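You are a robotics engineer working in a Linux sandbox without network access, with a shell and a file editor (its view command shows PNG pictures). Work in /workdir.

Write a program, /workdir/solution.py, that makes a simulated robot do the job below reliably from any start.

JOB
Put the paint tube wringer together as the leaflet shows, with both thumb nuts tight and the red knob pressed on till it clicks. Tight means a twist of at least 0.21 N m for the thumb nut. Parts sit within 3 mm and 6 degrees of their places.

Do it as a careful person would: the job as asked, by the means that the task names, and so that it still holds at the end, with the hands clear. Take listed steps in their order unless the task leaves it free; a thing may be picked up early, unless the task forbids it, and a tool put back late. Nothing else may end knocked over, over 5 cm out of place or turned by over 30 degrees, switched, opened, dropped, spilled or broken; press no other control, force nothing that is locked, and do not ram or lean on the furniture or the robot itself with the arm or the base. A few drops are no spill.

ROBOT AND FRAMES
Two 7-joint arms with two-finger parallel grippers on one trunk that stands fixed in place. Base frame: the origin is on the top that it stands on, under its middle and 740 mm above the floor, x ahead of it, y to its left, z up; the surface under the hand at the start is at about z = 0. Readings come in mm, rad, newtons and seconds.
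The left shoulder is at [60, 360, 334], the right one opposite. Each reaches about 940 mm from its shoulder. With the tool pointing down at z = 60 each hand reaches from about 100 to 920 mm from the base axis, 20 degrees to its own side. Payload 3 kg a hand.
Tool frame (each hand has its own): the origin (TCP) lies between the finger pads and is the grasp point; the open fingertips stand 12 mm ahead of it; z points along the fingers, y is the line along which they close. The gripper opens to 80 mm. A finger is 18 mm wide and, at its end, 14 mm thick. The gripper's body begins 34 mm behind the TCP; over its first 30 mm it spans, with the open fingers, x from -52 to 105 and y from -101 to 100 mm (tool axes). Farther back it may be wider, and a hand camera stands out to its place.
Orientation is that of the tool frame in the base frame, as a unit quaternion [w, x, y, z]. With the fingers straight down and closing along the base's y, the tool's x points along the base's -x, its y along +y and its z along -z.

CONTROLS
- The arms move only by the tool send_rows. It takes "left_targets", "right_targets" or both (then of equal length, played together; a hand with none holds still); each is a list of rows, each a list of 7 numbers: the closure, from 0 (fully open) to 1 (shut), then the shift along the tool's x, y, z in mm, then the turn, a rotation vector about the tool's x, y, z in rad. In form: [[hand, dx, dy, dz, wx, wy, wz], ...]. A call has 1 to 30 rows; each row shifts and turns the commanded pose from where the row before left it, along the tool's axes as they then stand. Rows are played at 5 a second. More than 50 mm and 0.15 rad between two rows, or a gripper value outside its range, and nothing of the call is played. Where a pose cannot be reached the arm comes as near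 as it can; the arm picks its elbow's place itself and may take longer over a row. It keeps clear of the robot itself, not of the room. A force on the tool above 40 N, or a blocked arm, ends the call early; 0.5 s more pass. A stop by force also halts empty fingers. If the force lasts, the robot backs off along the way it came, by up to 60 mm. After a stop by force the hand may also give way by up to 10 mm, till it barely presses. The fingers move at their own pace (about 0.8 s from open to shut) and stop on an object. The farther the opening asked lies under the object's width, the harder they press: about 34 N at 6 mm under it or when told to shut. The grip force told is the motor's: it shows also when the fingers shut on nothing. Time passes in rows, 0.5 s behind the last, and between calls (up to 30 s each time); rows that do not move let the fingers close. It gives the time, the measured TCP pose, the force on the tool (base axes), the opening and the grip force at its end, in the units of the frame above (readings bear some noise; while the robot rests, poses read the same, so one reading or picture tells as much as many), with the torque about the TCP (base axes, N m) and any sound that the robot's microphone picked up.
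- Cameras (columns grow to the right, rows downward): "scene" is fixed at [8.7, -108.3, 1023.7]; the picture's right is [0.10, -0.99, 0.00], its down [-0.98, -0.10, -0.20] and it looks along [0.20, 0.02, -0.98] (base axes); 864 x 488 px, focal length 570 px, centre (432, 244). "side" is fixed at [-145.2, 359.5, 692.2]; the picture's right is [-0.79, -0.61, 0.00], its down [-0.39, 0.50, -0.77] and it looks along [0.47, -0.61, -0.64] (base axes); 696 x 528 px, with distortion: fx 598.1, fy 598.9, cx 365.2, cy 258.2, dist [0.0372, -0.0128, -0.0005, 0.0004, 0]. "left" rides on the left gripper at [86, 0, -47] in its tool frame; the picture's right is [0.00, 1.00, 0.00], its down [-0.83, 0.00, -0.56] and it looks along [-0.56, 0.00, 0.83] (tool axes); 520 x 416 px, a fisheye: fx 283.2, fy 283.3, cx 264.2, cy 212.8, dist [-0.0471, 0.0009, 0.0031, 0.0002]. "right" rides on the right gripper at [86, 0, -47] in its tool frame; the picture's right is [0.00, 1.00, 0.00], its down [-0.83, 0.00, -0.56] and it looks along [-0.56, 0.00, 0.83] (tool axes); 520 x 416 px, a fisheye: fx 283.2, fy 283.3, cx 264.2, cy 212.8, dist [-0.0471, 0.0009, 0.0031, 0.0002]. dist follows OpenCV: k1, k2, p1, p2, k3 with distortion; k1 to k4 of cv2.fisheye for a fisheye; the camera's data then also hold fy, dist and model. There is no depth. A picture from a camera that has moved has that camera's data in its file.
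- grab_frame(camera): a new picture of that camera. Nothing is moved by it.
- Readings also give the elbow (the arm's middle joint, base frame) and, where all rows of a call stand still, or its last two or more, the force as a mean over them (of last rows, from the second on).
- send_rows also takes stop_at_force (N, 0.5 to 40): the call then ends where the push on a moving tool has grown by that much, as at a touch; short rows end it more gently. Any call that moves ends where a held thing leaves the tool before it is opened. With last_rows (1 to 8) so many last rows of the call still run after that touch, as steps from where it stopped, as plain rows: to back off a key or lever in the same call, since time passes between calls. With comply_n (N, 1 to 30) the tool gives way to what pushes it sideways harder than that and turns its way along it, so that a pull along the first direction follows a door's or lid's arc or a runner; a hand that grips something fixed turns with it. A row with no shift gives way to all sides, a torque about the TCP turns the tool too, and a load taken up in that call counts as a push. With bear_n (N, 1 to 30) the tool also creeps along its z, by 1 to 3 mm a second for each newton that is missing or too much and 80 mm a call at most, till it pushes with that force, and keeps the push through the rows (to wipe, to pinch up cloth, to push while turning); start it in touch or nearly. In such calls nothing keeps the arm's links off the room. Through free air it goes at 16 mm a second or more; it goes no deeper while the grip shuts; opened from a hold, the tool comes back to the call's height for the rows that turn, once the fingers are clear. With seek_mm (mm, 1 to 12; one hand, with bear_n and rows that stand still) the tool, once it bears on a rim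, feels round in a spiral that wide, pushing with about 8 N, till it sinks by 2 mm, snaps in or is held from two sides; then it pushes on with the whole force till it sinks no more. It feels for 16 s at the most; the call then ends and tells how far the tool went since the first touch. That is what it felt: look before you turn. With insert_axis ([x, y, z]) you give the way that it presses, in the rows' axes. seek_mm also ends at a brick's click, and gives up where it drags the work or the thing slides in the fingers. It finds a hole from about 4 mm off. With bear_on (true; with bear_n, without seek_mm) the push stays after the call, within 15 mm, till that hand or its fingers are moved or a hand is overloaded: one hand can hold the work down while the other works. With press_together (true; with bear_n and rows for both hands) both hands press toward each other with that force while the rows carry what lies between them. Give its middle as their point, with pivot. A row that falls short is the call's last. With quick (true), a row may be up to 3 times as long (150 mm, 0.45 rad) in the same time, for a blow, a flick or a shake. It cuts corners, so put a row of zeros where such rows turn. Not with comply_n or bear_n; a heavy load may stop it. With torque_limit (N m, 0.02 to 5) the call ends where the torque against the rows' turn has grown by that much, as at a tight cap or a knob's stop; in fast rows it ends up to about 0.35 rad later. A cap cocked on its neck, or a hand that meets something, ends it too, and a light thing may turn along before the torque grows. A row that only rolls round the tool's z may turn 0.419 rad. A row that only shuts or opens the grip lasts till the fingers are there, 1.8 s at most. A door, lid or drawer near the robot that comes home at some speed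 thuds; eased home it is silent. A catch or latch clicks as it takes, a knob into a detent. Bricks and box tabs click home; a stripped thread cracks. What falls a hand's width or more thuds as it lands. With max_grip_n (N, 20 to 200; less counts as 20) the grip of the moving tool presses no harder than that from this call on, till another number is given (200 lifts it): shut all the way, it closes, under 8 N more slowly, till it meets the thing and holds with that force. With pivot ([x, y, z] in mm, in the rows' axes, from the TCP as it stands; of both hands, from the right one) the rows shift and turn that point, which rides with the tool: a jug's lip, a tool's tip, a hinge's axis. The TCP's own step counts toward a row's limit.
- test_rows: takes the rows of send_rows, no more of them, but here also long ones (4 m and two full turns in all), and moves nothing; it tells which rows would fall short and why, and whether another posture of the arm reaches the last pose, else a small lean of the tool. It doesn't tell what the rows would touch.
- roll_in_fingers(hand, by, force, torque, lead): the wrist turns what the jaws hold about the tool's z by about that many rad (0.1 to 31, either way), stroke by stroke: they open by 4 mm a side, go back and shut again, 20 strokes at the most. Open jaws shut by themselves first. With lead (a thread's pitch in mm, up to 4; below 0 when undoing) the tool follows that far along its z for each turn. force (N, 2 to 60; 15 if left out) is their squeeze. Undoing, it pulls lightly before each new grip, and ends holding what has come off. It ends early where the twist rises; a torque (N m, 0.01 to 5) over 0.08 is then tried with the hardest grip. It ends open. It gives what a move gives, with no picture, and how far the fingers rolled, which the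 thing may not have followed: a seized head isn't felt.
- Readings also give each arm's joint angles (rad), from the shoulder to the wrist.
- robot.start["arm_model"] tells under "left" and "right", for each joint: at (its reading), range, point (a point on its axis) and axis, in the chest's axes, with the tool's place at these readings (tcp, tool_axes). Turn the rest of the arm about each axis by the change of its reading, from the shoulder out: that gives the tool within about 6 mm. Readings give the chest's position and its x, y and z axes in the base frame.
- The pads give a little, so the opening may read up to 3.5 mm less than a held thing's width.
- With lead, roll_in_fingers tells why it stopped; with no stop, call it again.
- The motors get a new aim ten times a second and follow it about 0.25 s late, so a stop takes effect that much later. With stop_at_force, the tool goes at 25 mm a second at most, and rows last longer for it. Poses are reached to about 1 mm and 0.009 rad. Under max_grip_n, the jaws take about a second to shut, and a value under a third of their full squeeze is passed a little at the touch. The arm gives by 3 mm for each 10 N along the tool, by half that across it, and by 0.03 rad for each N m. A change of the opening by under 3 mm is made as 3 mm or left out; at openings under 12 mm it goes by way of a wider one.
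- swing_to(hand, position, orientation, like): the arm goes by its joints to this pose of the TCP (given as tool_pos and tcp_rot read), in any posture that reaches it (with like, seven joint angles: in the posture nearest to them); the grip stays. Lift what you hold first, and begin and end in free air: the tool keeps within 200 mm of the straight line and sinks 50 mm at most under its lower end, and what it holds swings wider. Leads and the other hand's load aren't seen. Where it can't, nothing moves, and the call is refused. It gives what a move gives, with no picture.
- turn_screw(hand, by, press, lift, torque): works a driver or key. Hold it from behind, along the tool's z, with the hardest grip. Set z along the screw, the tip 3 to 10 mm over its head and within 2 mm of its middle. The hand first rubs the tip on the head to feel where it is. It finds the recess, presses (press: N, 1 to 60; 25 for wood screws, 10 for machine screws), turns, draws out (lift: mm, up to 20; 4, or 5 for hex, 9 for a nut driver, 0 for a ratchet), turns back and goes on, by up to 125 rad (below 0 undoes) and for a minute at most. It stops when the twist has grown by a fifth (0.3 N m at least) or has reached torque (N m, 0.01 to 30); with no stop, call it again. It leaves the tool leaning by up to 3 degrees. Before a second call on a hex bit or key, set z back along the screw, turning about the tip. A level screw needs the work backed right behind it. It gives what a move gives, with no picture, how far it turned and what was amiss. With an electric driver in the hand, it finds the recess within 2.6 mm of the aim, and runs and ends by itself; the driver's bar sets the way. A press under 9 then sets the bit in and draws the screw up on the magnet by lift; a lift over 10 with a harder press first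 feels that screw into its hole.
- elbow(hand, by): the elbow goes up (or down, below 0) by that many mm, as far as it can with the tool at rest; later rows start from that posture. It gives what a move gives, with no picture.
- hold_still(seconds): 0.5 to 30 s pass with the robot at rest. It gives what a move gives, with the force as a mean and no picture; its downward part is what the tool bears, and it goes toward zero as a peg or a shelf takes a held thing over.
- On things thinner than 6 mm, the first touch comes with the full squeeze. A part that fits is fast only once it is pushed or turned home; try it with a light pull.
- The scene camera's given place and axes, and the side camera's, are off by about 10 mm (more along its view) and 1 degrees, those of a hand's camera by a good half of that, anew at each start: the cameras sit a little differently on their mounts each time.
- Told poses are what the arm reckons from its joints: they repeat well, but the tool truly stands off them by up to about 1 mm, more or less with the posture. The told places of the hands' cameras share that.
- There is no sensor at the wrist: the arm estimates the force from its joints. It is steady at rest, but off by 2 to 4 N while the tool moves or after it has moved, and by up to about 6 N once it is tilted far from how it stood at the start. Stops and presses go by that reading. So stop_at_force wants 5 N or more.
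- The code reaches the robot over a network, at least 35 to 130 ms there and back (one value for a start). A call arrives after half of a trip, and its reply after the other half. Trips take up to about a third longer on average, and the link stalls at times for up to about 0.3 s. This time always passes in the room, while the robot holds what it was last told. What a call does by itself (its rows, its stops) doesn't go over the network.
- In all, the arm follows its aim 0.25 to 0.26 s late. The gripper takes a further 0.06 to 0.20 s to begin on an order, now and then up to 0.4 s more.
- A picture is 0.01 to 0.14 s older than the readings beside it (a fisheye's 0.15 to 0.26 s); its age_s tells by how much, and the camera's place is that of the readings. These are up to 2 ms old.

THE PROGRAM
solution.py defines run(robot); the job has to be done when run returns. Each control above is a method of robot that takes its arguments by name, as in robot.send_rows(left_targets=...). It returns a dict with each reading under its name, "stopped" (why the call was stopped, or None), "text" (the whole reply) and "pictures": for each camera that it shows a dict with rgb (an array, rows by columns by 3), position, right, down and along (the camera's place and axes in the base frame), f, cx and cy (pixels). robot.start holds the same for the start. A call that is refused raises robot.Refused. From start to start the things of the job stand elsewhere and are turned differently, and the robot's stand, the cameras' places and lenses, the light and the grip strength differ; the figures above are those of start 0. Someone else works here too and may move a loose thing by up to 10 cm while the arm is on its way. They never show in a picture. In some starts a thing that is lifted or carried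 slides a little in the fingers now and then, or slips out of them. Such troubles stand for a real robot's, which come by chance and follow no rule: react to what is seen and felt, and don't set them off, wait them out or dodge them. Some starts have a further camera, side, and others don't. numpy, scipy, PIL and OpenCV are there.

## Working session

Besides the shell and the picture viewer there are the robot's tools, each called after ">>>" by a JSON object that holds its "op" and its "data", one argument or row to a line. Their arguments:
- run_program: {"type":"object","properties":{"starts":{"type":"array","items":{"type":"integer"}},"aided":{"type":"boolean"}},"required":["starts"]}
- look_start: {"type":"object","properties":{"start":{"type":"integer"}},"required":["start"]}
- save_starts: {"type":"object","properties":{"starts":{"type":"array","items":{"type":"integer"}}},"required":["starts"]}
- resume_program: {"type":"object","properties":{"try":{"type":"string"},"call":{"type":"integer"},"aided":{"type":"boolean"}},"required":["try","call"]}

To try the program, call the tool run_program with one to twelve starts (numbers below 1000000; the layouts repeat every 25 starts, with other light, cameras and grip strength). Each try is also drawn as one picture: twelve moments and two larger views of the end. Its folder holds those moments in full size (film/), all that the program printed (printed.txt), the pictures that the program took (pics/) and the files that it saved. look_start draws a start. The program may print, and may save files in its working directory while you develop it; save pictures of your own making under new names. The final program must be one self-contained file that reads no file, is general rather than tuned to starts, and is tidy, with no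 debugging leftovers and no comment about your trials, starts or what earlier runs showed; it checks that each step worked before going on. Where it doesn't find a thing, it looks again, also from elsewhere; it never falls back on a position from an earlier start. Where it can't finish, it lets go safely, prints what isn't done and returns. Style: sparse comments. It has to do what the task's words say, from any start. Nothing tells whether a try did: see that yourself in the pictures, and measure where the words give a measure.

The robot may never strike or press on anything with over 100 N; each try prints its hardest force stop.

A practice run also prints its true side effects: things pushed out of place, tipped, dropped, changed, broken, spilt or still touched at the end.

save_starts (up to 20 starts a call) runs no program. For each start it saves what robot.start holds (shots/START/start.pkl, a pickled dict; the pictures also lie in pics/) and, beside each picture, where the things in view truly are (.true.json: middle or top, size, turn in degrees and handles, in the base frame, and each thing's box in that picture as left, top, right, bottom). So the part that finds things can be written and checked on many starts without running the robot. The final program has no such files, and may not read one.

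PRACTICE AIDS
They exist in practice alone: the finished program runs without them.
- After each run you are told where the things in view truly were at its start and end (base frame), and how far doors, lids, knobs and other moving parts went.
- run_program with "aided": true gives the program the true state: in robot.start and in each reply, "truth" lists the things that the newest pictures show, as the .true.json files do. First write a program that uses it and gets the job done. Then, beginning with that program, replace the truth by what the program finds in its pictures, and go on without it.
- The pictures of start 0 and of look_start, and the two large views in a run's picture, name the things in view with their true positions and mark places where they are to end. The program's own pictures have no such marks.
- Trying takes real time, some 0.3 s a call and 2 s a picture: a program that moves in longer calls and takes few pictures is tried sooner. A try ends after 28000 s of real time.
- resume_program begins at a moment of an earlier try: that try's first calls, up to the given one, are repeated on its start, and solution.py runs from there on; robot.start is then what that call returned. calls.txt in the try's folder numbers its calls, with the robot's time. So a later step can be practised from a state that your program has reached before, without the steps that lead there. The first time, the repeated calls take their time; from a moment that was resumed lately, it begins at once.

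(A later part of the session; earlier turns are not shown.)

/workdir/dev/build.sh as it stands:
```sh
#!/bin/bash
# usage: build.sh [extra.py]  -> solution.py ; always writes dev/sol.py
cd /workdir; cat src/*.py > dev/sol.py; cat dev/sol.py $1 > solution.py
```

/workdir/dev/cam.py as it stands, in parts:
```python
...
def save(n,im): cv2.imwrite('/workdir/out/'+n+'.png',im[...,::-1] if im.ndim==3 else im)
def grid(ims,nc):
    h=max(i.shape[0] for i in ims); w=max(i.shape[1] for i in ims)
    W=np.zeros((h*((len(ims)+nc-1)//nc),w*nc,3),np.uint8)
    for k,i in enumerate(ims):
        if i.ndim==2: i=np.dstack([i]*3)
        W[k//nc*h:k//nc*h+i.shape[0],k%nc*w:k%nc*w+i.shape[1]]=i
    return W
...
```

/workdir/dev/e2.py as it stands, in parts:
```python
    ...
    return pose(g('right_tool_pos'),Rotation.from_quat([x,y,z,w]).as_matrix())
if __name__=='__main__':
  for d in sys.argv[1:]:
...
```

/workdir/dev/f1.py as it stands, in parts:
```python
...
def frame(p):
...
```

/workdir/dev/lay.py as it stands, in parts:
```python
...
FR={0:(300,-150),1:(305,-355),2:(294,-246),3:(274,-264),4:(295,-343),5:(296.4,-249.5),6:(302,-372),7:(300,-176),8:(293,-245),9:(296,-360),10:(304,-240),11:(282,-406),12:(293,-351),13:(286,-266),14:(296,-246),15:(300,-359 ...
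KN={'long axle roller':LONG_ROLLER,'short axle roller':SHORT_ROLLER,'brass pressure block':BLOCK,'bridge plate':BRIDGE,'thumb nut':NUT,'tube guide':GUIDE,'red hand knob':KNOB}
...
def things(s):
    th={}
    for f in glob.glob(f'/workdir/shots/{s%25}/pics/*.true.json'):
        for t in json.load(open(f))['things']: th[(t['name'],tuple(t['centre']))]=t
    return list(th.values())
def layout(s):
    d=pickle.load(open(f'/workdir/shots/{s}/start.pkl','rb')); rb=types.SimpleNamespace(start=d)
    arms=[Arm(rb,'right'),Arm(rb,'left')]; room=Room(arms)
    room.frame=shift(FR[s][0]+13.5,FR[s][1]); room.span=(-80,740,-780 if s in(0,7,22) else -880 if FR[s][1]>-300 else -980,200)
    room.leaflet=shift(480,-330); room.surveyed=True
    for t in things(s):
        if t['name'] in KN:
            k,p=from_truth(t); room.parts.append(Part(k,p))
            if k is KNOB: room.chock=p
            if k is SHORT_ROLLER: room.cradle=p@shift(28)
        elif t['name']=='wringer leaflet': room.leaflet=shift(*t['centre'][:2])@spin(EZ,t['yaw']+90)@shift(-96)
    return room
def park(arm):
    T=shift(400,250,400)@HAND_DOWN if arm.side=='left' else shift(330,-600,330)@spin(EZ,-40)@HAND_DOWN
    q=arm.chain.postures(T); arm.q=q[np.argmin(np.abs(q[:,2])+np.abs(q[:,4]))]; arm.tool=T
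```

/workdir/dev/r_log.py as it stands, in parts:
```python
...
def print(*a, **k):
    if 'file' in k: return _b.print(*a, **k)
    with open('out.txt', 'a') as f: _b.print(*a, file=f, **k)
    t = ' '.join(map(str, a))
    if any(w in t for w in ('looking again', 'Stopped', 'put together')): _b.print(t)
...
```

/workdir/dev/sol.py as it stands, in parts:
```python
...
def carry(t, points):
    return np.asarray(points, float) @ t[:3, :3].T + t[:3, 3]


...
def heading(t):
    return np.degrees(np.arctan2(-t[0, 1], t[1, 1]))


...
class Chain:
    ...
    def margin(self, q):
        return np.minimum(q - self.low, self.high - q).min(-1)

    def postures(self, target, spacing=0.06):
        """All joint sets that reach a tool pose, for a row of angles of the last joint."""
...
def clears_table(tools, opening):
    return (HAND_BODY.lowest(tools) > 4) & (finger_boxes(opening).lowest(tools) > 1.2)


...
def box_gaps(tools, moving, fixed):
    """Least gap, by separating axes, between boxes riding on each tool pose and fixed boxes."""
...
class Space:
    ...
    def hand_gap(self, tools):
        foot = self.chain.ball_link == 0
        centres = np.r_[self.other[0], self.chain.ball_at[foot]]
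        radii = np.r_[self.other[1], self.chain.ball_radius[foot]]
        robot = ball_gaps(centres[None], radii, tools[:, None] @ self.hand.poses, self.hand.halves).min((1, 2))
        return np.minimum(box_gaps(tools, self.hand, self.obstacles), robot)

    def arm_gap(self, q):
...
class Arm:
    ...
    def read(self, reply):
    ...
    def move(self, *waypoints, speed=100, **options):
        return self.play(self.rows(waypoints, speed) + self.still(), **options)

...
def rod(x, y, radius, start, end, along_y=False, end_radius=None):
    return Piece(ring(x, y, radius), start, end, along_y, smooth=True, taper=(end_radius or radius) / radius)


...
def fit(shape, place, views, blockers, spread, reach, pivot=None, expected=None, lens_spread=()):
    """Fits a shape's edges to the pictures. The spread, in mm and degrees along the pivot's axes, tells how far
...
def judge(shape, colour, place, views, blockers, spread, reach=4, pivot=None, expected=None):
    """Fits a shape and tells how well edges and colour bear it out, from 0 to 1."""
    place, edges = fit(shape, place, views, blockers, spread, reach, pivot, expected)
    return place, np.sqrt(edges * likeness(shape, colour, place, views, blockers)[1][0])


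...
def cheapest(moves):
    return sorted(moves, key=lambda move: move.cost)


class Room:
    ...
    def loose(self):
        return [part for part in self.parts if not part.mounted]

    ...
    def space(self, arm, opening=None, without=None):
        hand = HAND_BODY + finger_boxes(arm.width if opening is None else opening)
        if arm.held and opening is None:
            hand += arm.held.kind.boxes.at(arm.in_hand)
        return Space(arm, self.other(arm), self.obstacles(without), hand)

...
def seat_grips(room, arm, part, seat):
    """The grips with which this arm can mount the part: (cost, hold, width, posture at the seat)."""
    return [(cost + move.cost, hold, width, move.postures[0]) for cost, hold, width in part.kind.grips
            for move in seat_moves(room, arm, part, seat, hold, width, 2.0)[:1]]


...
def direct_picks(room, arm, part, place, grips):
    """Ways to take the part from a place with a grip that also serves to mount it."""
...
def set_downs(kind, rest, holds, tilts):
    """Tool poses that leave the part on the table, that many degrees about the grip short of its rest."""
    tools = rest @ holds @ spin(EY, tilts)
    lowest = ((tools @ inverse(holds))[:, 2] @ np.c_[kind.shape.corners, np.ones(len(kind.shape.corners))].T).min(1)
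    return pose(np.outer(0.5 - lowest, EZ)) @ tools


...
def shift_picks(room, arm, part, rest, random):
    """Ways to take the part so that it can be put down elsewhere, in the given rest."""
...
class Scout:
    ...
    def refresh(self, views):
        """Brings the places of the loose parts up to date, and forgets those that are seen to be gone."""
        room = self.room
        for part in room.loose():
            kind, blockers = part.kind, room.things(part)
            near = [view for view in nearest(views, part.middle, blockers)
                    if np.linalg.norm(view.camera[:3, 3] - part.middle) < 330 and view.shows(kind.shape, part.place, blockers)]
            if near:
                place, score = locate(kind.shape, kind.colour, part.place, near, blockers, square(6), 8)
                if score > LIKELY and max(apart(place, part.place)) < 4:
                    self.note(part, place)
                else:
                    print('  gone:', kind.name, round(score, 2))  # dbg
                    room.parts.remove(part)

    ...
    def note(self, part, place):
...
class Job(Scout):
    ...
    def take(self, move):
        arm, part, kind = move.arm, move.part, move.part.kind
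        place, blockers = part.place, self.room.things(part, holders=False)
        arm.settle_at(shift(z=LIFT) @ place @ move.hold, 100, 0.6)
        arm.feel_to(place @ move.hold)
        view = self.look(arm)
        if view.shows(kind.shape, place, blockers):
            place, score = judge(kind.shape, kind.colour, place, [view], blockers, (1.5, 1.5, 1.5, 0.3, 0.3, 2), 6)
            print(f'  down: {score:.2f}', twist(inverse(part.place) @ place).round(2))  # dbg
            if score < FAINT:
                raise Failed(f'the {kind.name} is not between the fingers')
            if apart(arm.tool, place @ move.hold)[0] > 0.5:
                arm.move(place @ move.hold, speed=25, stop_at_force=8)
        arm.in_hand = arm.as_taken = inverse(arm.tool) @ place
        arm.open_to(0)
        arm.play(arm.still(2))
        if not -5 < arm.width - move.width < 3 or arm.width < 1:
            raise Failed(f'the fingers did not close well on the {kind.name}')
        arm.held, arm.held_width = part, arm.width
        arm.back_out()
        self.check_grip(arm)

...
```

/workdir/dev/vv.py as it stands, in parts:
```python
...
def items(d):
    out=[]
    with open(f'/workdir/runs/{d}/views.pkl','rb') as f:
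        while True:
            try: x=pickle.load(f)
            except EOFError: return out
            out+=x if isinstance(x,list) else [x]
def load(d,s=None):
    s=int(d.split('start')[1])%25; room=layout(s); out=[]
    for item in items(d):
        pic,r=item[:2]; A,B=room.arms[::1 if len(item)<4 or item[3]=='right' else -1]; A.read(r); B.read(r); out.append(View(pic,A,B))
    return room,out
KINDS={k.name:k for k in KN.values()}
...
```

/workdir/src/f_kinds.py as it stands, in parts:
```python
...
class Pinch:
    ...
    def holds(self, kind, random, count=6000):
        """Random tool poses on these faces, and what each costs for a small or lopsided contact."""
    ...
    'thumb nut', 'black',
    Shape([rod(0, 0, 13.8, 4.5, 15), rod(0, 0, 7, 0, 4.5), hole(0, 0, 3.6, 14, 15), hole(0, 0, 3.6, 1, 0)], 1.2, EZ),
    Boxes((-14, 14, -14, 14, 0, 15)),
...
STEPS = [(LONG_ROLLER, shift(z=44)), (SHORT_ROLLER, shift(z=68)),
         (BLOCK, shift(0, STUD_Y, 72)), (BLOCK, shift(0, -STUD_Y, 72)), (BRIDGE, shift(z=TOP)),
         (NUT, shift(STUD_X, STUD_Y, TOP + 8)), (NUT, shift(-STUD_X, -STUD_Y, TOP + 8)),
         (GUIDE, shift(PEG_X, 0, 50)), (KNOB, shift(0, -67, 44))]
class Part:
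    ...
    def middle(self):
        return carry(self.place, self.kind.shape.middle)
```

View /workdir/out/a.png

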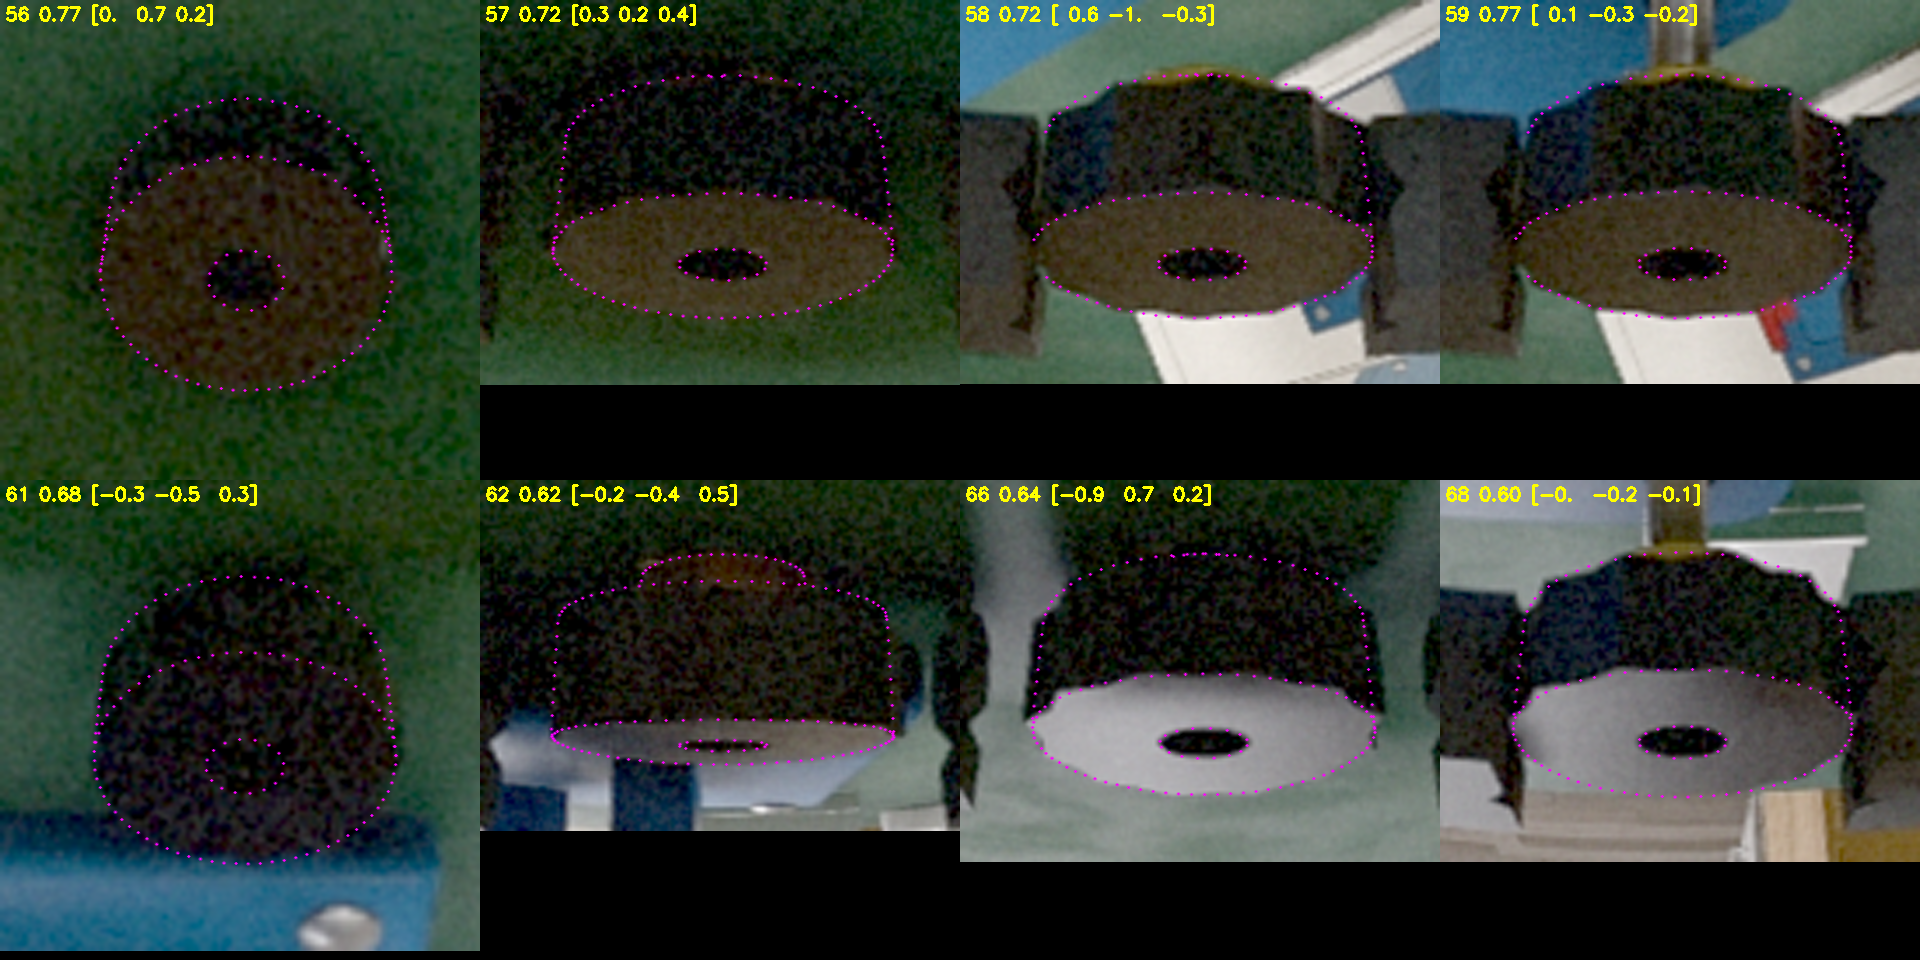

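```bash
cd /workdir; python3 - <<'E'
p='src/f_kinds.py'; s=open(p).read()
s=s.replace("rod(0, 0, 13.8, 4.5, 15)","rod(0, 0, 13.7, 4.5, 15)")
open(p,'w').write(s)
p='src/j_job.py'; s=open(p).read()
s=s.replace("""        self.note(part, place)
        return None if moved else move
""","""        self.note(part, place)
        move.view = view
        return None if moved else move
""")
s=s.replace("""            place, score = judge(kind.shape, kind.colour, place, [view], blockers, (1.5, 1.5, 1.5, 0.3, 0.3, 2), 6)
""","""            place, _ = fit(kind.shape, place, [move.view, view], blockers, (2, 2, 1.5, 0.3, 0.3, 2), 6)
            place, score = judge(kind.shape, kind.colour, place, [view], blockers, (0.5, 0.5, 0.5, 0.3, 0.3, 1), 3)
""")
open(p,'w').write(s)
E
dev/build.sh; cd dev; cat > st.py <<'E'
from vv import *
import sol
class U(pickle.Unpickler):
    def persistent_load(self,i): return None if i=='robot' else getattr(sol,i[2:]) if i.startswith('C:') else KINDS[i]
def state(d,i): return U(open(f'/workdir/runs/{d}/state{i}.pkl','rb')).load()
E
cat > e3.py <<'E'
from st import *
j=state('028_start12',3); room=j.room; R,L=room.arms
kind,seat=STEPS[3]
for p in room.parts: print(p.kind.name,p.mounted,p.middle.round(),round(heading(p.place)))
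print(room.frame[:3,3],room.cradle[:3,3],room.chock[:3,3],R.tool[:3,3],L.tool[:3,3],R.chain.foot, room.span)
part=[p for p in room.loose() if p.kind is kind][0]
for a in (R,L):
    g=seat_grips(room,a,part,seat); print(a.side,len(g),[round(x[0],1) for x in g],len(direct_picks(room,a,part,part.place,g)),len(shift_picks(room,a,part,kind.rests[0][1],j.random)))
E
python3 e3.py
```

```text
long roller True [ 310. -359.   44.] 0
short roller True [ 310. -350.   68.] 0
red knob False [ 263. -112.   29.] -10
bridge plate False [ 332. -564.    4.] -176
tube guide False [ 403. -409.    8.] 140
brass block False [ 172. -292.    9.] -118
thumb nut False [ 252. -807.    8.] 0
thumb nut False [ 214. -649.    7.] 0
brass block True [ 310. -305.   81.] -180
[ 309.82 -349.52   -0.18] [ 240.67 -209.07   23.86] [ 262.83 -113.56   28.92] [ 334.  -276.3  184.5] [313.  571.9 420. ] [  60.04 -359.98    0.  ] (np.float64(-72.0), np.float64(726.0), np.float64(-968.0), 200.0)
right 10 [np.float64(5.0), np.float64(5.0), np.float64(3.9), np.float64(3.9), np.float64(4.9), np.float64(5.4), np.float64(3.9), np.float64(3.9), np.float64(5.0), np.float64(5.0)] 0 0
left 0 [] 0 0
```

```bash
cd /workdir/dev; python3 p1.py 12; cat >> e3.py <<'E'
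its=items('028_start12')
import re
L_=open('../runs/028_start12/log.txt').read()
print(L_[L_.index('\n351 '):L_.index('\n356 ')][:3000])
E
python3 e3.py | tail -22
```

```text
12 rol:9 | rol:5 | blo:6 | blo:- S4/- | pla:7 | nut:8 | nut:8 | gui:- S-/- r~2+1 l~10+3 | kno:4 12s
short roller True [ 310. -350.   68.] 0
red knob False [ 263. -112.   29.] -10
bridge plate False [ 332. -564.    4.] -176
tube guide False [ 403. -409.    8.] 140
brass block False [ 172. -292.    9.] -118
thumb nut False [ 252. -807.    8.] 0
thumb nut False [ 214. -649.    7.] 0
brass block True [ 310. -305.   81.] -180
[ 309.82 -349.52   -0.18] [ 240.67 -209.07   23.86] [ 262.83 -113.56   28.92] [ 334.  -276.3  184.5] [313.  571.9 420. ] [  60.04 -359.98    0.  ] (np.float64(-72.0), np.float64(726.0), np.float64(-968.0), 200.0)
right 10 [np.float64(5.0), np.float64(5.0), np.float64(3.9), np.float64(3.9), np.float64(4.9), np.float64(5.4), np.float64(3.9), np.float64(3.9), np.float64(5.0), np.float64(5.0)] 0 0
left 0 [] 0 0

351 grab_frame {'camera': 'right'} 
    taken
352 swing_to  -572.095911196558, 420.0], 'orientation': [0.0, 0.3420201433256687, 0.9396926207859084, 0.0], 'like': [-0.67568813797994, -0.735044617766802, -0.017525246613467438, 2.509174870675721, -0.012002209170263178, 1.3674243748372126, 0.012260000000003046]} 
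    clock: 579.7 | right_tool_pos: [313.1, -572.3, 419.4] | right_tcp_rot: [0.001, 0.342, 0.94, 0.001] | right_wrist_force: [-0.2, -1.4, 1.7] | right_moment: [-0.03, 0.08, -0.04] | right_gripper_width: 23.5 | right_finger_force: 0.0 | right_joint angles: [-0.656, -0.737, -0.033, 2.512, -0.019, 1.365, 0.021] | right_elbow: [-60.9, -270.0, 623.8]
353 hold_still {'seconds': 0.5} 
    clock: 582.2 | right_tool_pos: [313.1, -572.3, 419.3] | right_tcp_rot: [0.002, 0.341, 0.94, 0.001] | right_wrist_force: [-0.2, -1.4, 1.9] | right_mean force: [-0.11, -1.45, 1.83] | right_moment: [-0.03, 0.08, -0.04] | right_gripper_width: 23.5 | right_finger_force: 0.0 | right_joint angles: [-0.656, -0.735, -0.033, 2.512, -0.019, 1.365, 0.019] | right_elbow: [-60.9, -270.0, 623.8]
354 swing_to ition': [323.64364344087596, -701.0053828927363, 190.0], 'orientation': [0.0, 0.0, 1.0, 0.0], 'like': [-0.7257523941594646, -0.10778371372001239, -0.19114535943934907, 2.611648989676041, -0.03446282719495741, 0.6360761602499307, -0.8877399999999978]} 
    clock: 584.3 | right_tool_pos: [323.4, -701.2, 190.5] | right_tcp_rot: [0.0, 0.001, 1.0, 0.003] | right_wrist_force: [0.0, -1.1, 1.2] | right_moment: [0.02, -0.11, -0.17] | right_gripper_width: 23.5 | right_finger_force: 0.1 | right_joint angles: [-0.7, -0.108, -0.218, 2.609, -0.033, 0.642, -0.888] | right_elbow: [84.0, -403.1, 656.9]
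355 hold_still {'seconds': 0.5} 
    clock: 585.3 | right_tool_pos: [323.5, -701.1, 190.6] | right_tcp_rot: [0.0, 0.002, 1.0, 0.002] | right_wrist_force: [0.2, -1.1, 1.4] | right_mean force: [0.18, -1.12, 1.37] | right_moment: [0.01, -0.1, -0.16] | right_gripper_width: 23.5 | right_finger_force: 0.1 | right_joint angles: [-0.7, -0.108, -0.216, 2.609, -0.035, 0.641, -0.887] | right_elbow: [84.0, -403.1, 656.9]
```

```bash
cd /workdir/dev; (python3 p1.py 0 1 2 3 4 5 6 7 8 9 10 11 > /tmp/p1a.txt &) ; python3 p1.py 13 14 15 16 17 18 19 20 21 22 23 24 > /tmp/p1b.txt; sleep 20; cat /tmp/p1a.txt /tmp/p1b.txt
```

```text
0 rol:14 L14 S3/3 r~3+3 l~3+3 | rol:- S2/2 r~4+3 l~5+2 | blo:9 | blo:- S4/3 r~4+3 | pla:3 | nut:3 | nut:- S7/2 r~5+3 l~5+3 | gui:5 | kno:- S0/2 r~4+1 l~4+2 19s
1 rol:8 | rol:5 | blo:6 | blo:- S4/- | pla:7 | nut:8 | nut:10 | gui:12 | kno:3 8s
2 rol:7 | rol:7 | blo:5 | blo:5 | pla:4 | nut:- S4/2 r~6+2 l~11+3 | nut:- S6/3 r~6+2 | gui:6 | kno:3 10s
3 rol:9 | rol:4 | blo:8 | blo:- S5/4 r~4+4 l~4+3 | pla:3 | nut:8 | nut:8 | gui:- S-/- r~2+2 l~3+- | kno:3 11s
4 rol:8 | rol:10 | blo:5 | blo:- S4/- r~4+3 | pla:7 | nut:8 | nut:8 | gui:- S-/- r~2+2 | kno:4 13s
5 rol:7 | rol:7 | blo:5 | blo:- S4/4 r~7+2 l~6+2 | pla:4 | nut:5 | nut:- S6/3 r~2+3 l~3+4 | gui:7 | kno:3 11s
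6 rol:8 | rol:- S3/4 r~6+4 l~3+3 | blo:7 | blo:- S4/- r~3+2 | pla:8 | nut:8 | nut:- S6/- | gui:- S-/- r~2+2 | kno:4 17s
7 rol:5 | rol:- S3/2 r~4+2 l~4+3 | blo:- S3/3 r~5+2 l~5+2 | blo:- S4/3 r~8+2 l~6+2 | pla:3 | nut:4 | nut:- S6/2 | gui:- S2/2 | kno:6 17s
8 rol:7 | rol:4 | blo:- S4/3 r~6+2 | blo:- S5/4 r~6+3 l~4+3 | pla:4 | nut:6 | nut:- S6/3 r~2+3 l~2+3 | gui:- S4/6 r~5+2 l~5+3 | kno:- S0/- r~3+2 l~4+2 20s
9 rol:8 | rol:4 | blo:5 | blo:- S4/- r~4+3 l~5+2 | pla:7 | nut:9 | nut:- S6/- | gui:- S-/- r~2+2 | kno:4 13s
10 rol:9 | rol:7 | blo:6 | blo:6 | pla:5 | nut:- S3/2 r~2+3 l~6+5 | nut:- S6/3 r~4+3 l~9+4 | gui:6 | kno:4 8s
11 rol:7 | rol:5 | blo:5 | blo:14 S5/- r~4+3 | pla:5 | nut:7 | nut:8 | gui:- S-/- | kno:5 10s
13 rol:9 | rol:7 | blo:- S4/3 | blo:- S4/4 r~15+3 | pla:4 | nut:9 | nut:- S6/4 | gui:9 | kno:- S0/- r~3+2 l~3+2 15s
14 rol:8 | rol:5 | blo:5 | blo:9 | pla:4 | nut:5 | nut:7 | gui:- S4/5 r~9+3 l~9+3 | kno:3 10s
15 rol:8 | rol:5 | blo:5 | blo:- S4/- r~2+2 l~2+1 | pla:8 | nut:8 | nut:8 | gui:- S-/- r~3+1 | kno:4 12s
16 rol:8 | rol:4 | blo:9 | blo:- S4/- r~8+3 l~8+3 | pla:7 | nut:8 | nut:- S6/- r~3+3 | gui:- S-/- r~2+2 l~3+3 | kno:3 12s
17 rol:9 | rol:6 | blo:5 | blo:- S4/- r~4+3 l~3+3 | pla:7 | nut:8 | nut:- S6/- r~2+2 | gui:- S11/- r~2+1 | kno:- S0/- r~4+2 l~4+2 16s
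18 rol:9 | rol:5 | blo:6 | blo:- S5/4 | pla:4 | nut:4 | nut:8 | gui:- S4/3 r~6+2 l~7+3 | kno:- S0/- r~3+2 l~3+2 15s
19 rol:8 | rol:4 | blo:5 | blo:8 | pla:7 | nut:7 | nut:8 | gui:12 | kno:8 6s
20 rol:9 | rol:6 | blo:6 | blo:6 | pla:5 | nut:9 | nut:9 | gui:10 | kno:4 8s
21 rol:11 | rol:9 | blo:10 | blo:- S5/- r~6+3 l~8+3 | pla:5 | nut:9 | nut:- S7/- l~12+3 | gui:- S-/- r~5+2 | kno:6 12s
22 rol:6 | rol:- S3/2 r~4+3 l~3+4 | blo:8 | blo:- S4/3 r~3+2 l~3+2 | pla:2 | nut:4 | nut:11 | gui:- S2/2 r~7+3 l~7+3 | kno:- S0/2 r~4+1 l~4+2 18s
23 rol:8 | rol:4 | blo:5 | blo:4 | pla:7 | nut:8 | nut:- S6/- r~2+2 | gui:11 | kno:4 9s
24 rol:8 | rol:6 | blo:8 | blo:- S5/- r~4+2 | pla:6 | nut:7 | nut:8 | gui:12 | kno:5 9s
```

View /workdir/shots/12/pics/000_scene.png

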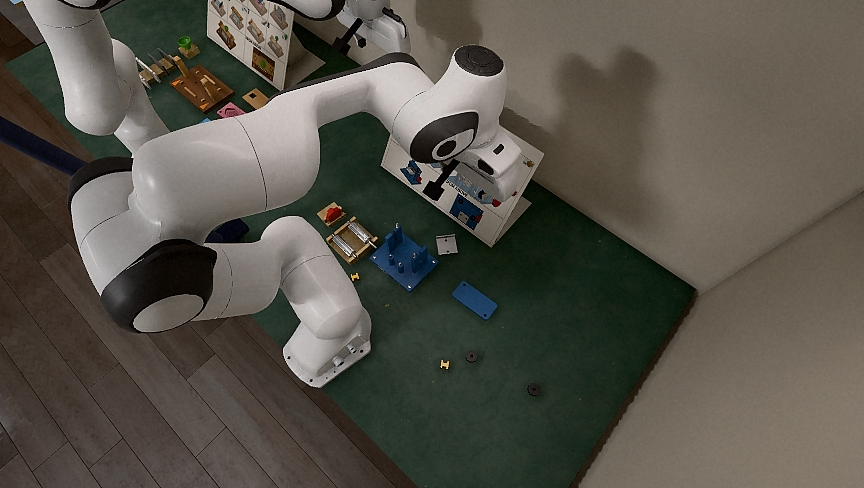

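```bash
cd /workdir; grep -h "camera fitted" runs/027_*/out.txt runs/027_*/printed.txt 2>/dev/null | sed 's/.*\] \[/[/' ; for d in runs/027_*; do echo $d $(grep -h "camera fitted" $d/out.txt | sed 's/.*\] \[/[/'); done; cd dev; python3 - <<'E'
from lay import *
for s in range(25):
    print(s,FR[s],[(t['name'],t['centre']) for t in things(s) if t['name'] not in KN and 'wringer' in t['name']], len([t for t in things(s) if t['name'] in KN]))
E
```

```text
[ 309.5 -150.7    0.7] -0.1
[ 309.7 -349.9    0.8] -0.03
[ 310.1 -249.4   -0. ] -0.04
[ 309.9 -399.8    0.5] 0.03
[ 309.6 -348.4    0.1] -0.69
[ 310.7 -250.     1.2] -0.03
[ 309.5 -250.2    0.4] 0.18
[ 310.2 -350.     1.3] -0.1
[ 309.4 -349.9    1.2] -0.14
[ 309.7 -151.4   -0.2] 0.02
[ 310.  -249.4    0.7] 0.06
[ 310.  -350.1    0. ] -0.11
runs/027_start0
runs/027_start1
runs/027_start10
runs/027_start11
runs/027_start12
runs/027_start13
runs/027_start3
runs/027_start4
runs/027_start6
runs/027_start7
runs/027_start8
runs/027_start9
0 (300, -150) [('wringer leaflet', [568.0, -96.0, 133.0])] 9
1 (305, -355) [('wringer leaflet', [584.0, -271.0, 133.0])] 9
2 (294, -246) [('wringer leaflet', [546.0, -292.0, 133.0])] 9
3 (274, -264) [('wringer leaflet', [572.0, -220.0, 133.0])] 9
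4 (295, -343) [] 9
5 (296.4, -249.5) [('wringer leaflet', [557.0, -312.0, 133.0])] 9
6 (302, -372) [('wringer leaflet', [537.0, -313.0, 133.0])] 9
7 (300, -176) [('wringer leaflet', [541.0, -69.0, 133.0])] 9
8 (293, -245) [('wringer leaflet', [588.0, -313.0, 133.0])] 9
9 (296, -360) [('wringer leaflet', [574.0, -347.0, 133.0])] 9
10 (304, -240) [('wringer leaflet', [597.0, -260.0, 133.0])] 9
11 (282, -406) [('wringer leaflet', [577.0, -311.0, 133.0])] 9
12 (293, -351) [('wringer leaflet', [577.0, -292.0, 133.0])] 9
13 (286, -266) [('wringer leaflet', [541.0, -160.0, 133.0])] 9
14 (296, -246) [('wringer leaflet', [587.0, -339.0, 133.0])] 9
15 (300, -359) [('wringer leaflet', [582.0, -260.0, 133.0])] 9
16 (300, -349) [('wringer leaflet', [584.0, -254.0, 133.0])] 9
17 (305, -360) [('wringer leaflet', [581.0, -421.0, 133.0])] 9
18 (300, -230) [('wringer leaflet', [585.0, -253.0, 133.0])] 9
19 (286, -330) [('wringer leaflet', [555.0, -300.0, 133.0])] 9
20 (273, -247) [('wringer leaflet', [594.0, -209.0, 133.0])] 9
21 (247, -405) [('wringer leaflet', [495.0, -486.0, 133.0])] 9
22 (269, -145) [('wringer leaflet', [579.0, -152.0, 133.0])] 9
23 (308, -354) [('wringer leaflet', [583.0, -302.0, 133.0])] 9
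24 (290, -384) [('wringer leaflet', [552.0, -266.0, 133.0])] 9grep: runs/027_start0/out.txt: No such file or directory
grep: runs/027_start1/out.txt: No such file or directory
grep: runs/027_start10/out.txt: No such file or directory
grep: runs/027_start11/out.txt: No such file or directory
grep: runs/027_start12/out.txt: No such file or directory
grep: runs/027_start13/out.txt: No such file or directory
grep: runs/027_start3/out.txt: No such file or directory
grep: runs/027_start4/out.txt: No such file or directory
grep: runs/027_start6/out.txt: No such file or directory
grep: runs/027_start7/out.txt: No such file or directory
grep: runs/027_start8/out.txt: No such file or directory
grep: runs/027_start9/out.txt: No such file or directory
```

```bash
cd /workdir/dev; sed -i 's/room.frame=shift(FR\[s\]\[0\]+13.5,FR\[s\]\[1\])/room.frame=shift(310,min((-150,-250,-350,-400),key=lambda y:abs(y-FR[s][1])))/' lay.py; (python3 p1.py 0 1 2 3 4 5 6 7 8 9 10 11 12 > /tmp/p1a.txt &) ; python3 p1.py 13 14 15 16 17 18 19 20 21 22 23 24 > /tmp/p1b.txt; sleep 25; cat /tmp/p1a.txt /tmp/p1b.txt
```

```text
0 rol:14 L14 S3/3 r~3+3 l~3+3 | rol:- S3/2 r~4+3 l~5+2 | blo:9 | blo:- S4/3 r~4+3 | pla:3 | nut:3 | nut:- S7/2 r~2+2 l~3+3 | gui:5 | kno:- S0/2 r~4+2 l~4+2 20s
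1 rol:8 | rol:5 | blo:5 | blo:- S4/- | pla:7 | nut:8 | nut:10 | gui:- S-/- r~2+1 | kno:3 13s
2 rol:7 | rol:6 | blo:5 | blo:5 | pla:4 | nut:- S4/2 r~10+2 | nut:- S6/3 r~6+1 | gui:6 | kno:3 9s
3 rol:7 | rol:3 | blo:8 | blo:- S4/4 r~4+3 l~4+3 | pla:4 | nut:5 | nut:7 | gui:6 | kno:3 9s
4 rol:8 | rol:10 | blo:5 | blo:- S4/- r~4+3 | pla:7 | nut:8 | nut:8 | gui:- S-/- r~2+2 | kno:4 15s
5 rol:7 | rol:7 | blo:5 | blo:- S4/4 r~6+3 l~6+2 | pla:4 | nut:5 | nut:- S6/3 r~2+2 l~4+3 | gui:7 | kno:3 11s
6 rol:8 | rol:- S3/3 r~7+3 l~3+3 | blo:9 | blo:- S4/- r~3+2 | pla:7 | nut:8 | nut:- S6/- r~3+3 | gui:- S-/- r~2+2 | kno:4 18s
7 rol:6 | rol:- S3/2 r~4+2 l~5+3 | blo:- S3/3 r~7+2 l~7+2 | blo:- S4/3 r~8+2 l~6+2 | pla:3 | nut:4 | nut:- S7/2 | gui:- S2/2 r~6+3 l~6+3 | kno:- S0/2 r~4+2 l~3+2 19s
8 rol:7 | rol:4 | blo:- S4/3 r~5+2 | blo:- S4/4 r~5+3 l~4+3 | pla:4 | nut:6 | nut:- S6/3 r~2+3 l~2+3 | gui:- S4/6 r~5+2 l~5+3 | kno:- S0/- r~4+2 l~4+2 19s
9 rol:8 | rol:4 | blo:5 | blo:- S4/- r~4+3 l~5+2 | pla:7 | nut:8 | nut:- S6/- | gui:- S-/- r~2+2 | kno:4 15s
10 rol:8 | rol:6 | blo:4 | blo:8 | pla:4 | nut:- S4/2 | nut:- S6/3 r~3+3 l~10+4 | gui:6 | kno:4 8s
11 rol:8 | rol:5 | blo:7 | blo:8 | pla:6 | nut:7 | nut:8 | gui:- S10/- | kno:6 7s
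12 rol:9 | rol:5 | blo:6 | blo:- S4/- | pla:7 | nut:7 | nut:8 | gui:- S-/- r~2+2 l~14+3 | kno:4 10s
13 rol:8 | rol:7 | blo:- S4/3 r~10+2 l~12+2 | blo:- S4/4 | pla:4 | nut:- S4/2 r~1+3 l~1+2 | nut:- S6/3 r~4+3 l~6+3 | gui:6 | kno:- S0/- r~3+2 l~3+2 18s
14 rol:7 | rol:4 | blo:5 | blo:9 | pla:4 | nut:5 | nut:7 | gui:- S4/6 r~9+3 l~9+3 | kno:3 11s
15 rol:9 | rol:5 | blo:6 | blo:- S4/- r~4+2 l~3+1 | pla:7 | nut:8 | nut:8 | gui:- S-/- r~3+2 | kno:4 12s
16 rol:9 | rol:4 | blo:9 | blo:- S4/- r~7+3 l~7+3 | pla:7 | nut:7 | nut:- S6/- r~3+3 | gui:- S-/- r~2+2 l~3+3 | kno:3 12s
17 rol:9 | rol:6 | blo:6 | blo:- S4/- r~6+3 l~4+2 | pla:7 | nut:9 | nut:- S6/- r~2+2 | gui:- S-/- r~2+1 l~18+3 | kno:- S0/- r~4+2 l~4+2 18s
18 rol:8 | rol:4 | blo:6 | blo:- S4/4 | pla:4 | nut:5 | nut:8 | gui:- S4/6 r~6+2 l~12+3 | kno:5 12s
19 rol:8 | rol:4 | blo:7 | blo:8 | pla:7 | nut:8 | nut:8 | gui:- S-/- r~2+2 | kno:7 10s
20 rol:8 | rol:6 | blo:5 | blo:6 | pla:6 | nut:6 | nut:9 | gui:7 | kno:3 7s
21 rol:9 | rol:8 | blo:7 | blo:- S4/- | pla:5 | nut:9 | nut:- S6/- | gui:- S10/- r~5+3 | kno:5 12s
22 rol:7 | rol:- S3/2 r~3+3 l~3+3 | blo:8 | blo:- S4/3 r~7+2 l~8+2 | pla:3 | nut:4 | nut:12 | gui:10 | kno:- S0/2 r~4+1 l~4+2 13s
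23 rol:8 | rol:4 | blo:5 | blo:6 | pla:7 | nut:8 | nut:- S6/- r~1+3 | gui:- S-/- r~2+2 | kno:5 14s
24 rol:9 | rol:6 | blo:- S5/5 | blo:- S4/- r~2+2 | pla:6 | nut:7 | nut:8 | gui:13 S10/- r~3+2 | kno:4 17s
```

```bash
cd /workdir/dev; cat > p7.py <<'E'
from lay import *
import sys
rng=np.random.default_rng(0)
def setup(s,step):
    room=layout(s); R,L=room.arms; park(L); park(R)
    for kind,seat in STEPS[:step]:
        parts=[p for p in room.parts if p.kind is kind and not p.mounted]
        g=seat_grips(room,R,parts[0],seat) if len(parts)>1 else None
        pl=cheapest([m for p in parts for m in direct_picks(room,R,p,p.place,g)]) if g else []
        part=pl[0].part if pl else parts[0]; part.place=room.frame@seat; part.mounted=True
    return room,[p for p in room.loose() if p.kind is STEPS[step][0]]
def draw(room,part,size=460,half=230):
    im=np.full((size,size,3),255,np.uint8); c=part.middle[:2]; k=size/2/half
    px=lambda p:np.round(size/2-k*(p[...,[1,0]]-c[::-1])).astype(np.int32)
    B=room.things(); co=np.array(list(product((1,-1),repeat=3)))
    for T,h in sorted(zip(B.poses,B.halves),key=lambda x:x[0][2,3]+x[1][2]):
        P=carry(T,co*h); g=int(max(0,220-P[:,2].max()*1.6)); cv2.fillConvexPoly(im,cv2.convexHull(px(P)),(g,g,g))
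    for a in room.arms: cv2.circle(im,tuple(px(a.chain.ball_at[0]).tolist()),int(95*k),(0,0,255))
    cv2.circle(im,(size//2,size//2),int(20*k),(255,0,0)); return im
if __name__=='__main__':
    import cam; ims=[]
    for a in sys.argv[1:]:
        s,step=map(int,a.split(':')); room,parts=setup(s,step)
        for part in parts:
            kind=part.kind; out=[]
            for arm in room.arms:
                for pinch in kind.pinches:
                    op=pinch.width+5; holds,costs=pinch.holds(kind,rng); good=clears_table(set_downs(kind,kind.rests[0][1],holds,np.zeros(len(holds))),op); holds=holds[good]
                    tools=np.concatenate([part.place@t@holds for _,t in kind.pick_turns]); tools=tools[clears_table(tools,op)]
                    tools=tools[rng.permutation(len(tools))[:3000]]
                    if not len(tools): continue
                    sp=room.space(arm,op,part); g1=box_gaps(tools,sp.hand,sp.obstacles); g2=sp.hand_gap(tools); ok=tools[g2>1]; ik=gap=0; best=-99
                    for T in ok[:300]:
                        q=arm.chain.postures(T); q=q[arm.chain.margin(q)>.02]
                        if len(q): ik+=1; g=sp.arm_gap(q).max(); gap+=g>0; best=max(best,g)
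                    out.append(f'{arm.side[0]} n{len(tools)} things{(g1>1).sum()}({g1.max():.0f}) robot{len(ok)} ik{ik} arm{gap}({best:.0f})')
            print(a,kind.name,part.middle[:2].round(),' | '.join(out)); im=draw(room,part); cv2.putText(im,a,(5,20),0,.6,(200,0,0),2); ims.append(im)
    cam.save('a',cam.grid(ims,4))
E
python3 p7.py 1:3 7:6 9:6 10:5 11:7 12:3 13:3 18:3 21:3 21:6 24:2
```

```text
1:3 brass block [ 215. -384.] r n1128 things0(-13) robot0 ik0 arm0(-99) | r n1154 things0(-2) robot0 ik0 arm0(-99) | l n1100 things0(-13) robot0 ik0 arm0(-99) | l n1156 things0(-2) robot0 ik0 arm0(-99)
7:6 thumb nut [  42. -243.] r n3000 things169(12) robot5 ik5 arm0(-25) | l n3000 things122(11) robot1 ik1 arm1(17)
9:6 thumb nut [ 213. -395.] r n3000 things15(5) robot0 ik0 arm0(-99) | l n3000 things16(7) robot0 ik0 arm0(-99)
10:5 thumb nut [ 233. -338.] r n3000 things257(10) robot9 ik8 arm8(32) | l n3000 things240(11) robot11 ik11 arm8(24)
10:5 thumb nut [ 192. -397.] r n3000 things584(14) robot177 ik177 arm174(60) | l n3000 things601(14) robot178 ik57 arm23(20)
11:7 tube guide [ 183. -394.] r n798 things0(-2) robot0 ik0 arm0(-99) | r n32 things0(-21) robot0 ik0 arm0(-99) | r n310 things0(1) robot0 ik0 arm0(-99) | l n806 things0(-0) robot0 ik0 arm0(-99) | l n48 things0(-25) robot0 ik0 arm0(-99) | l n290 things4(3) robot0 ik0 arm0(-99)
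12:3 brass block [ 173. -290.] r n1168 things0(1) robot0 ik0 arm0(-99) | r n1198 things53(7) robot0 ik0 arm0(-99) | l n1106 things1(1) robot0 ik0 arm0(-99) | l n1144 things27(6) robot0 ik0 arm0(-99)
13:3 brass block [ 186. -213.] r n1106 things2(2) robot1 ik1 arm1(48) | r n1132 things629(12) robot0 ik0 arm0(-99) | l n1016 things2(2) robot1 ik1 arm1(5) | l n1168 things669(12) robot0 ik0 arm0(-99)
18:3 brass block [ 107. -251.] r n1108 things189(13) robot0 ik0 arm0(-99) | r n1068 things0(-3) robot0 ik0 arm0(-99) | l n1114 things173(11) robot0 ik0 arm0(-99) | l n1144 things0(-2) robot0 ik0 arm0(-99)
21:3 brass block [ 355. -338.] r n1072 things0(-17) robot0 ik0 arm0(-99) | r n1186 things0(-7) robot0 ik0 arm0(-99) | l n1086 things0(-16) robot0 ik0 arm0(-99) | l n1076 things0(-7) robot0 ik0 arm0(-99)
21:6 thumb nut [ 331. -384.] r n3000 things0(-7) robot0 ik0 arm0(-99) | l n3000 things0(-7) robot0 ik0 arm0(-99)
24:2 brass block [ 394. -410.] r n1136 things0(-1) robot0 ik0 arm0(-99) | r n1188 things0(-5) robot0 ik0 arm0(-99) | l n1130 things0(-0) robot0 ik0 arm0(-99) | l n1142 things0(-5) robot0 ik0 arm0(-99)
24:2 brass block [ 386. -486.] r n1190 things50(8) robot50 ik50 arm50(60) | r n1094 things358(15) robot358 ik300 arm264(60) | l n1052 things36(9) robot36 ik0 arm0(-99) | l n1166 things379(14) robot379 ik0 arm0(-99)
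```

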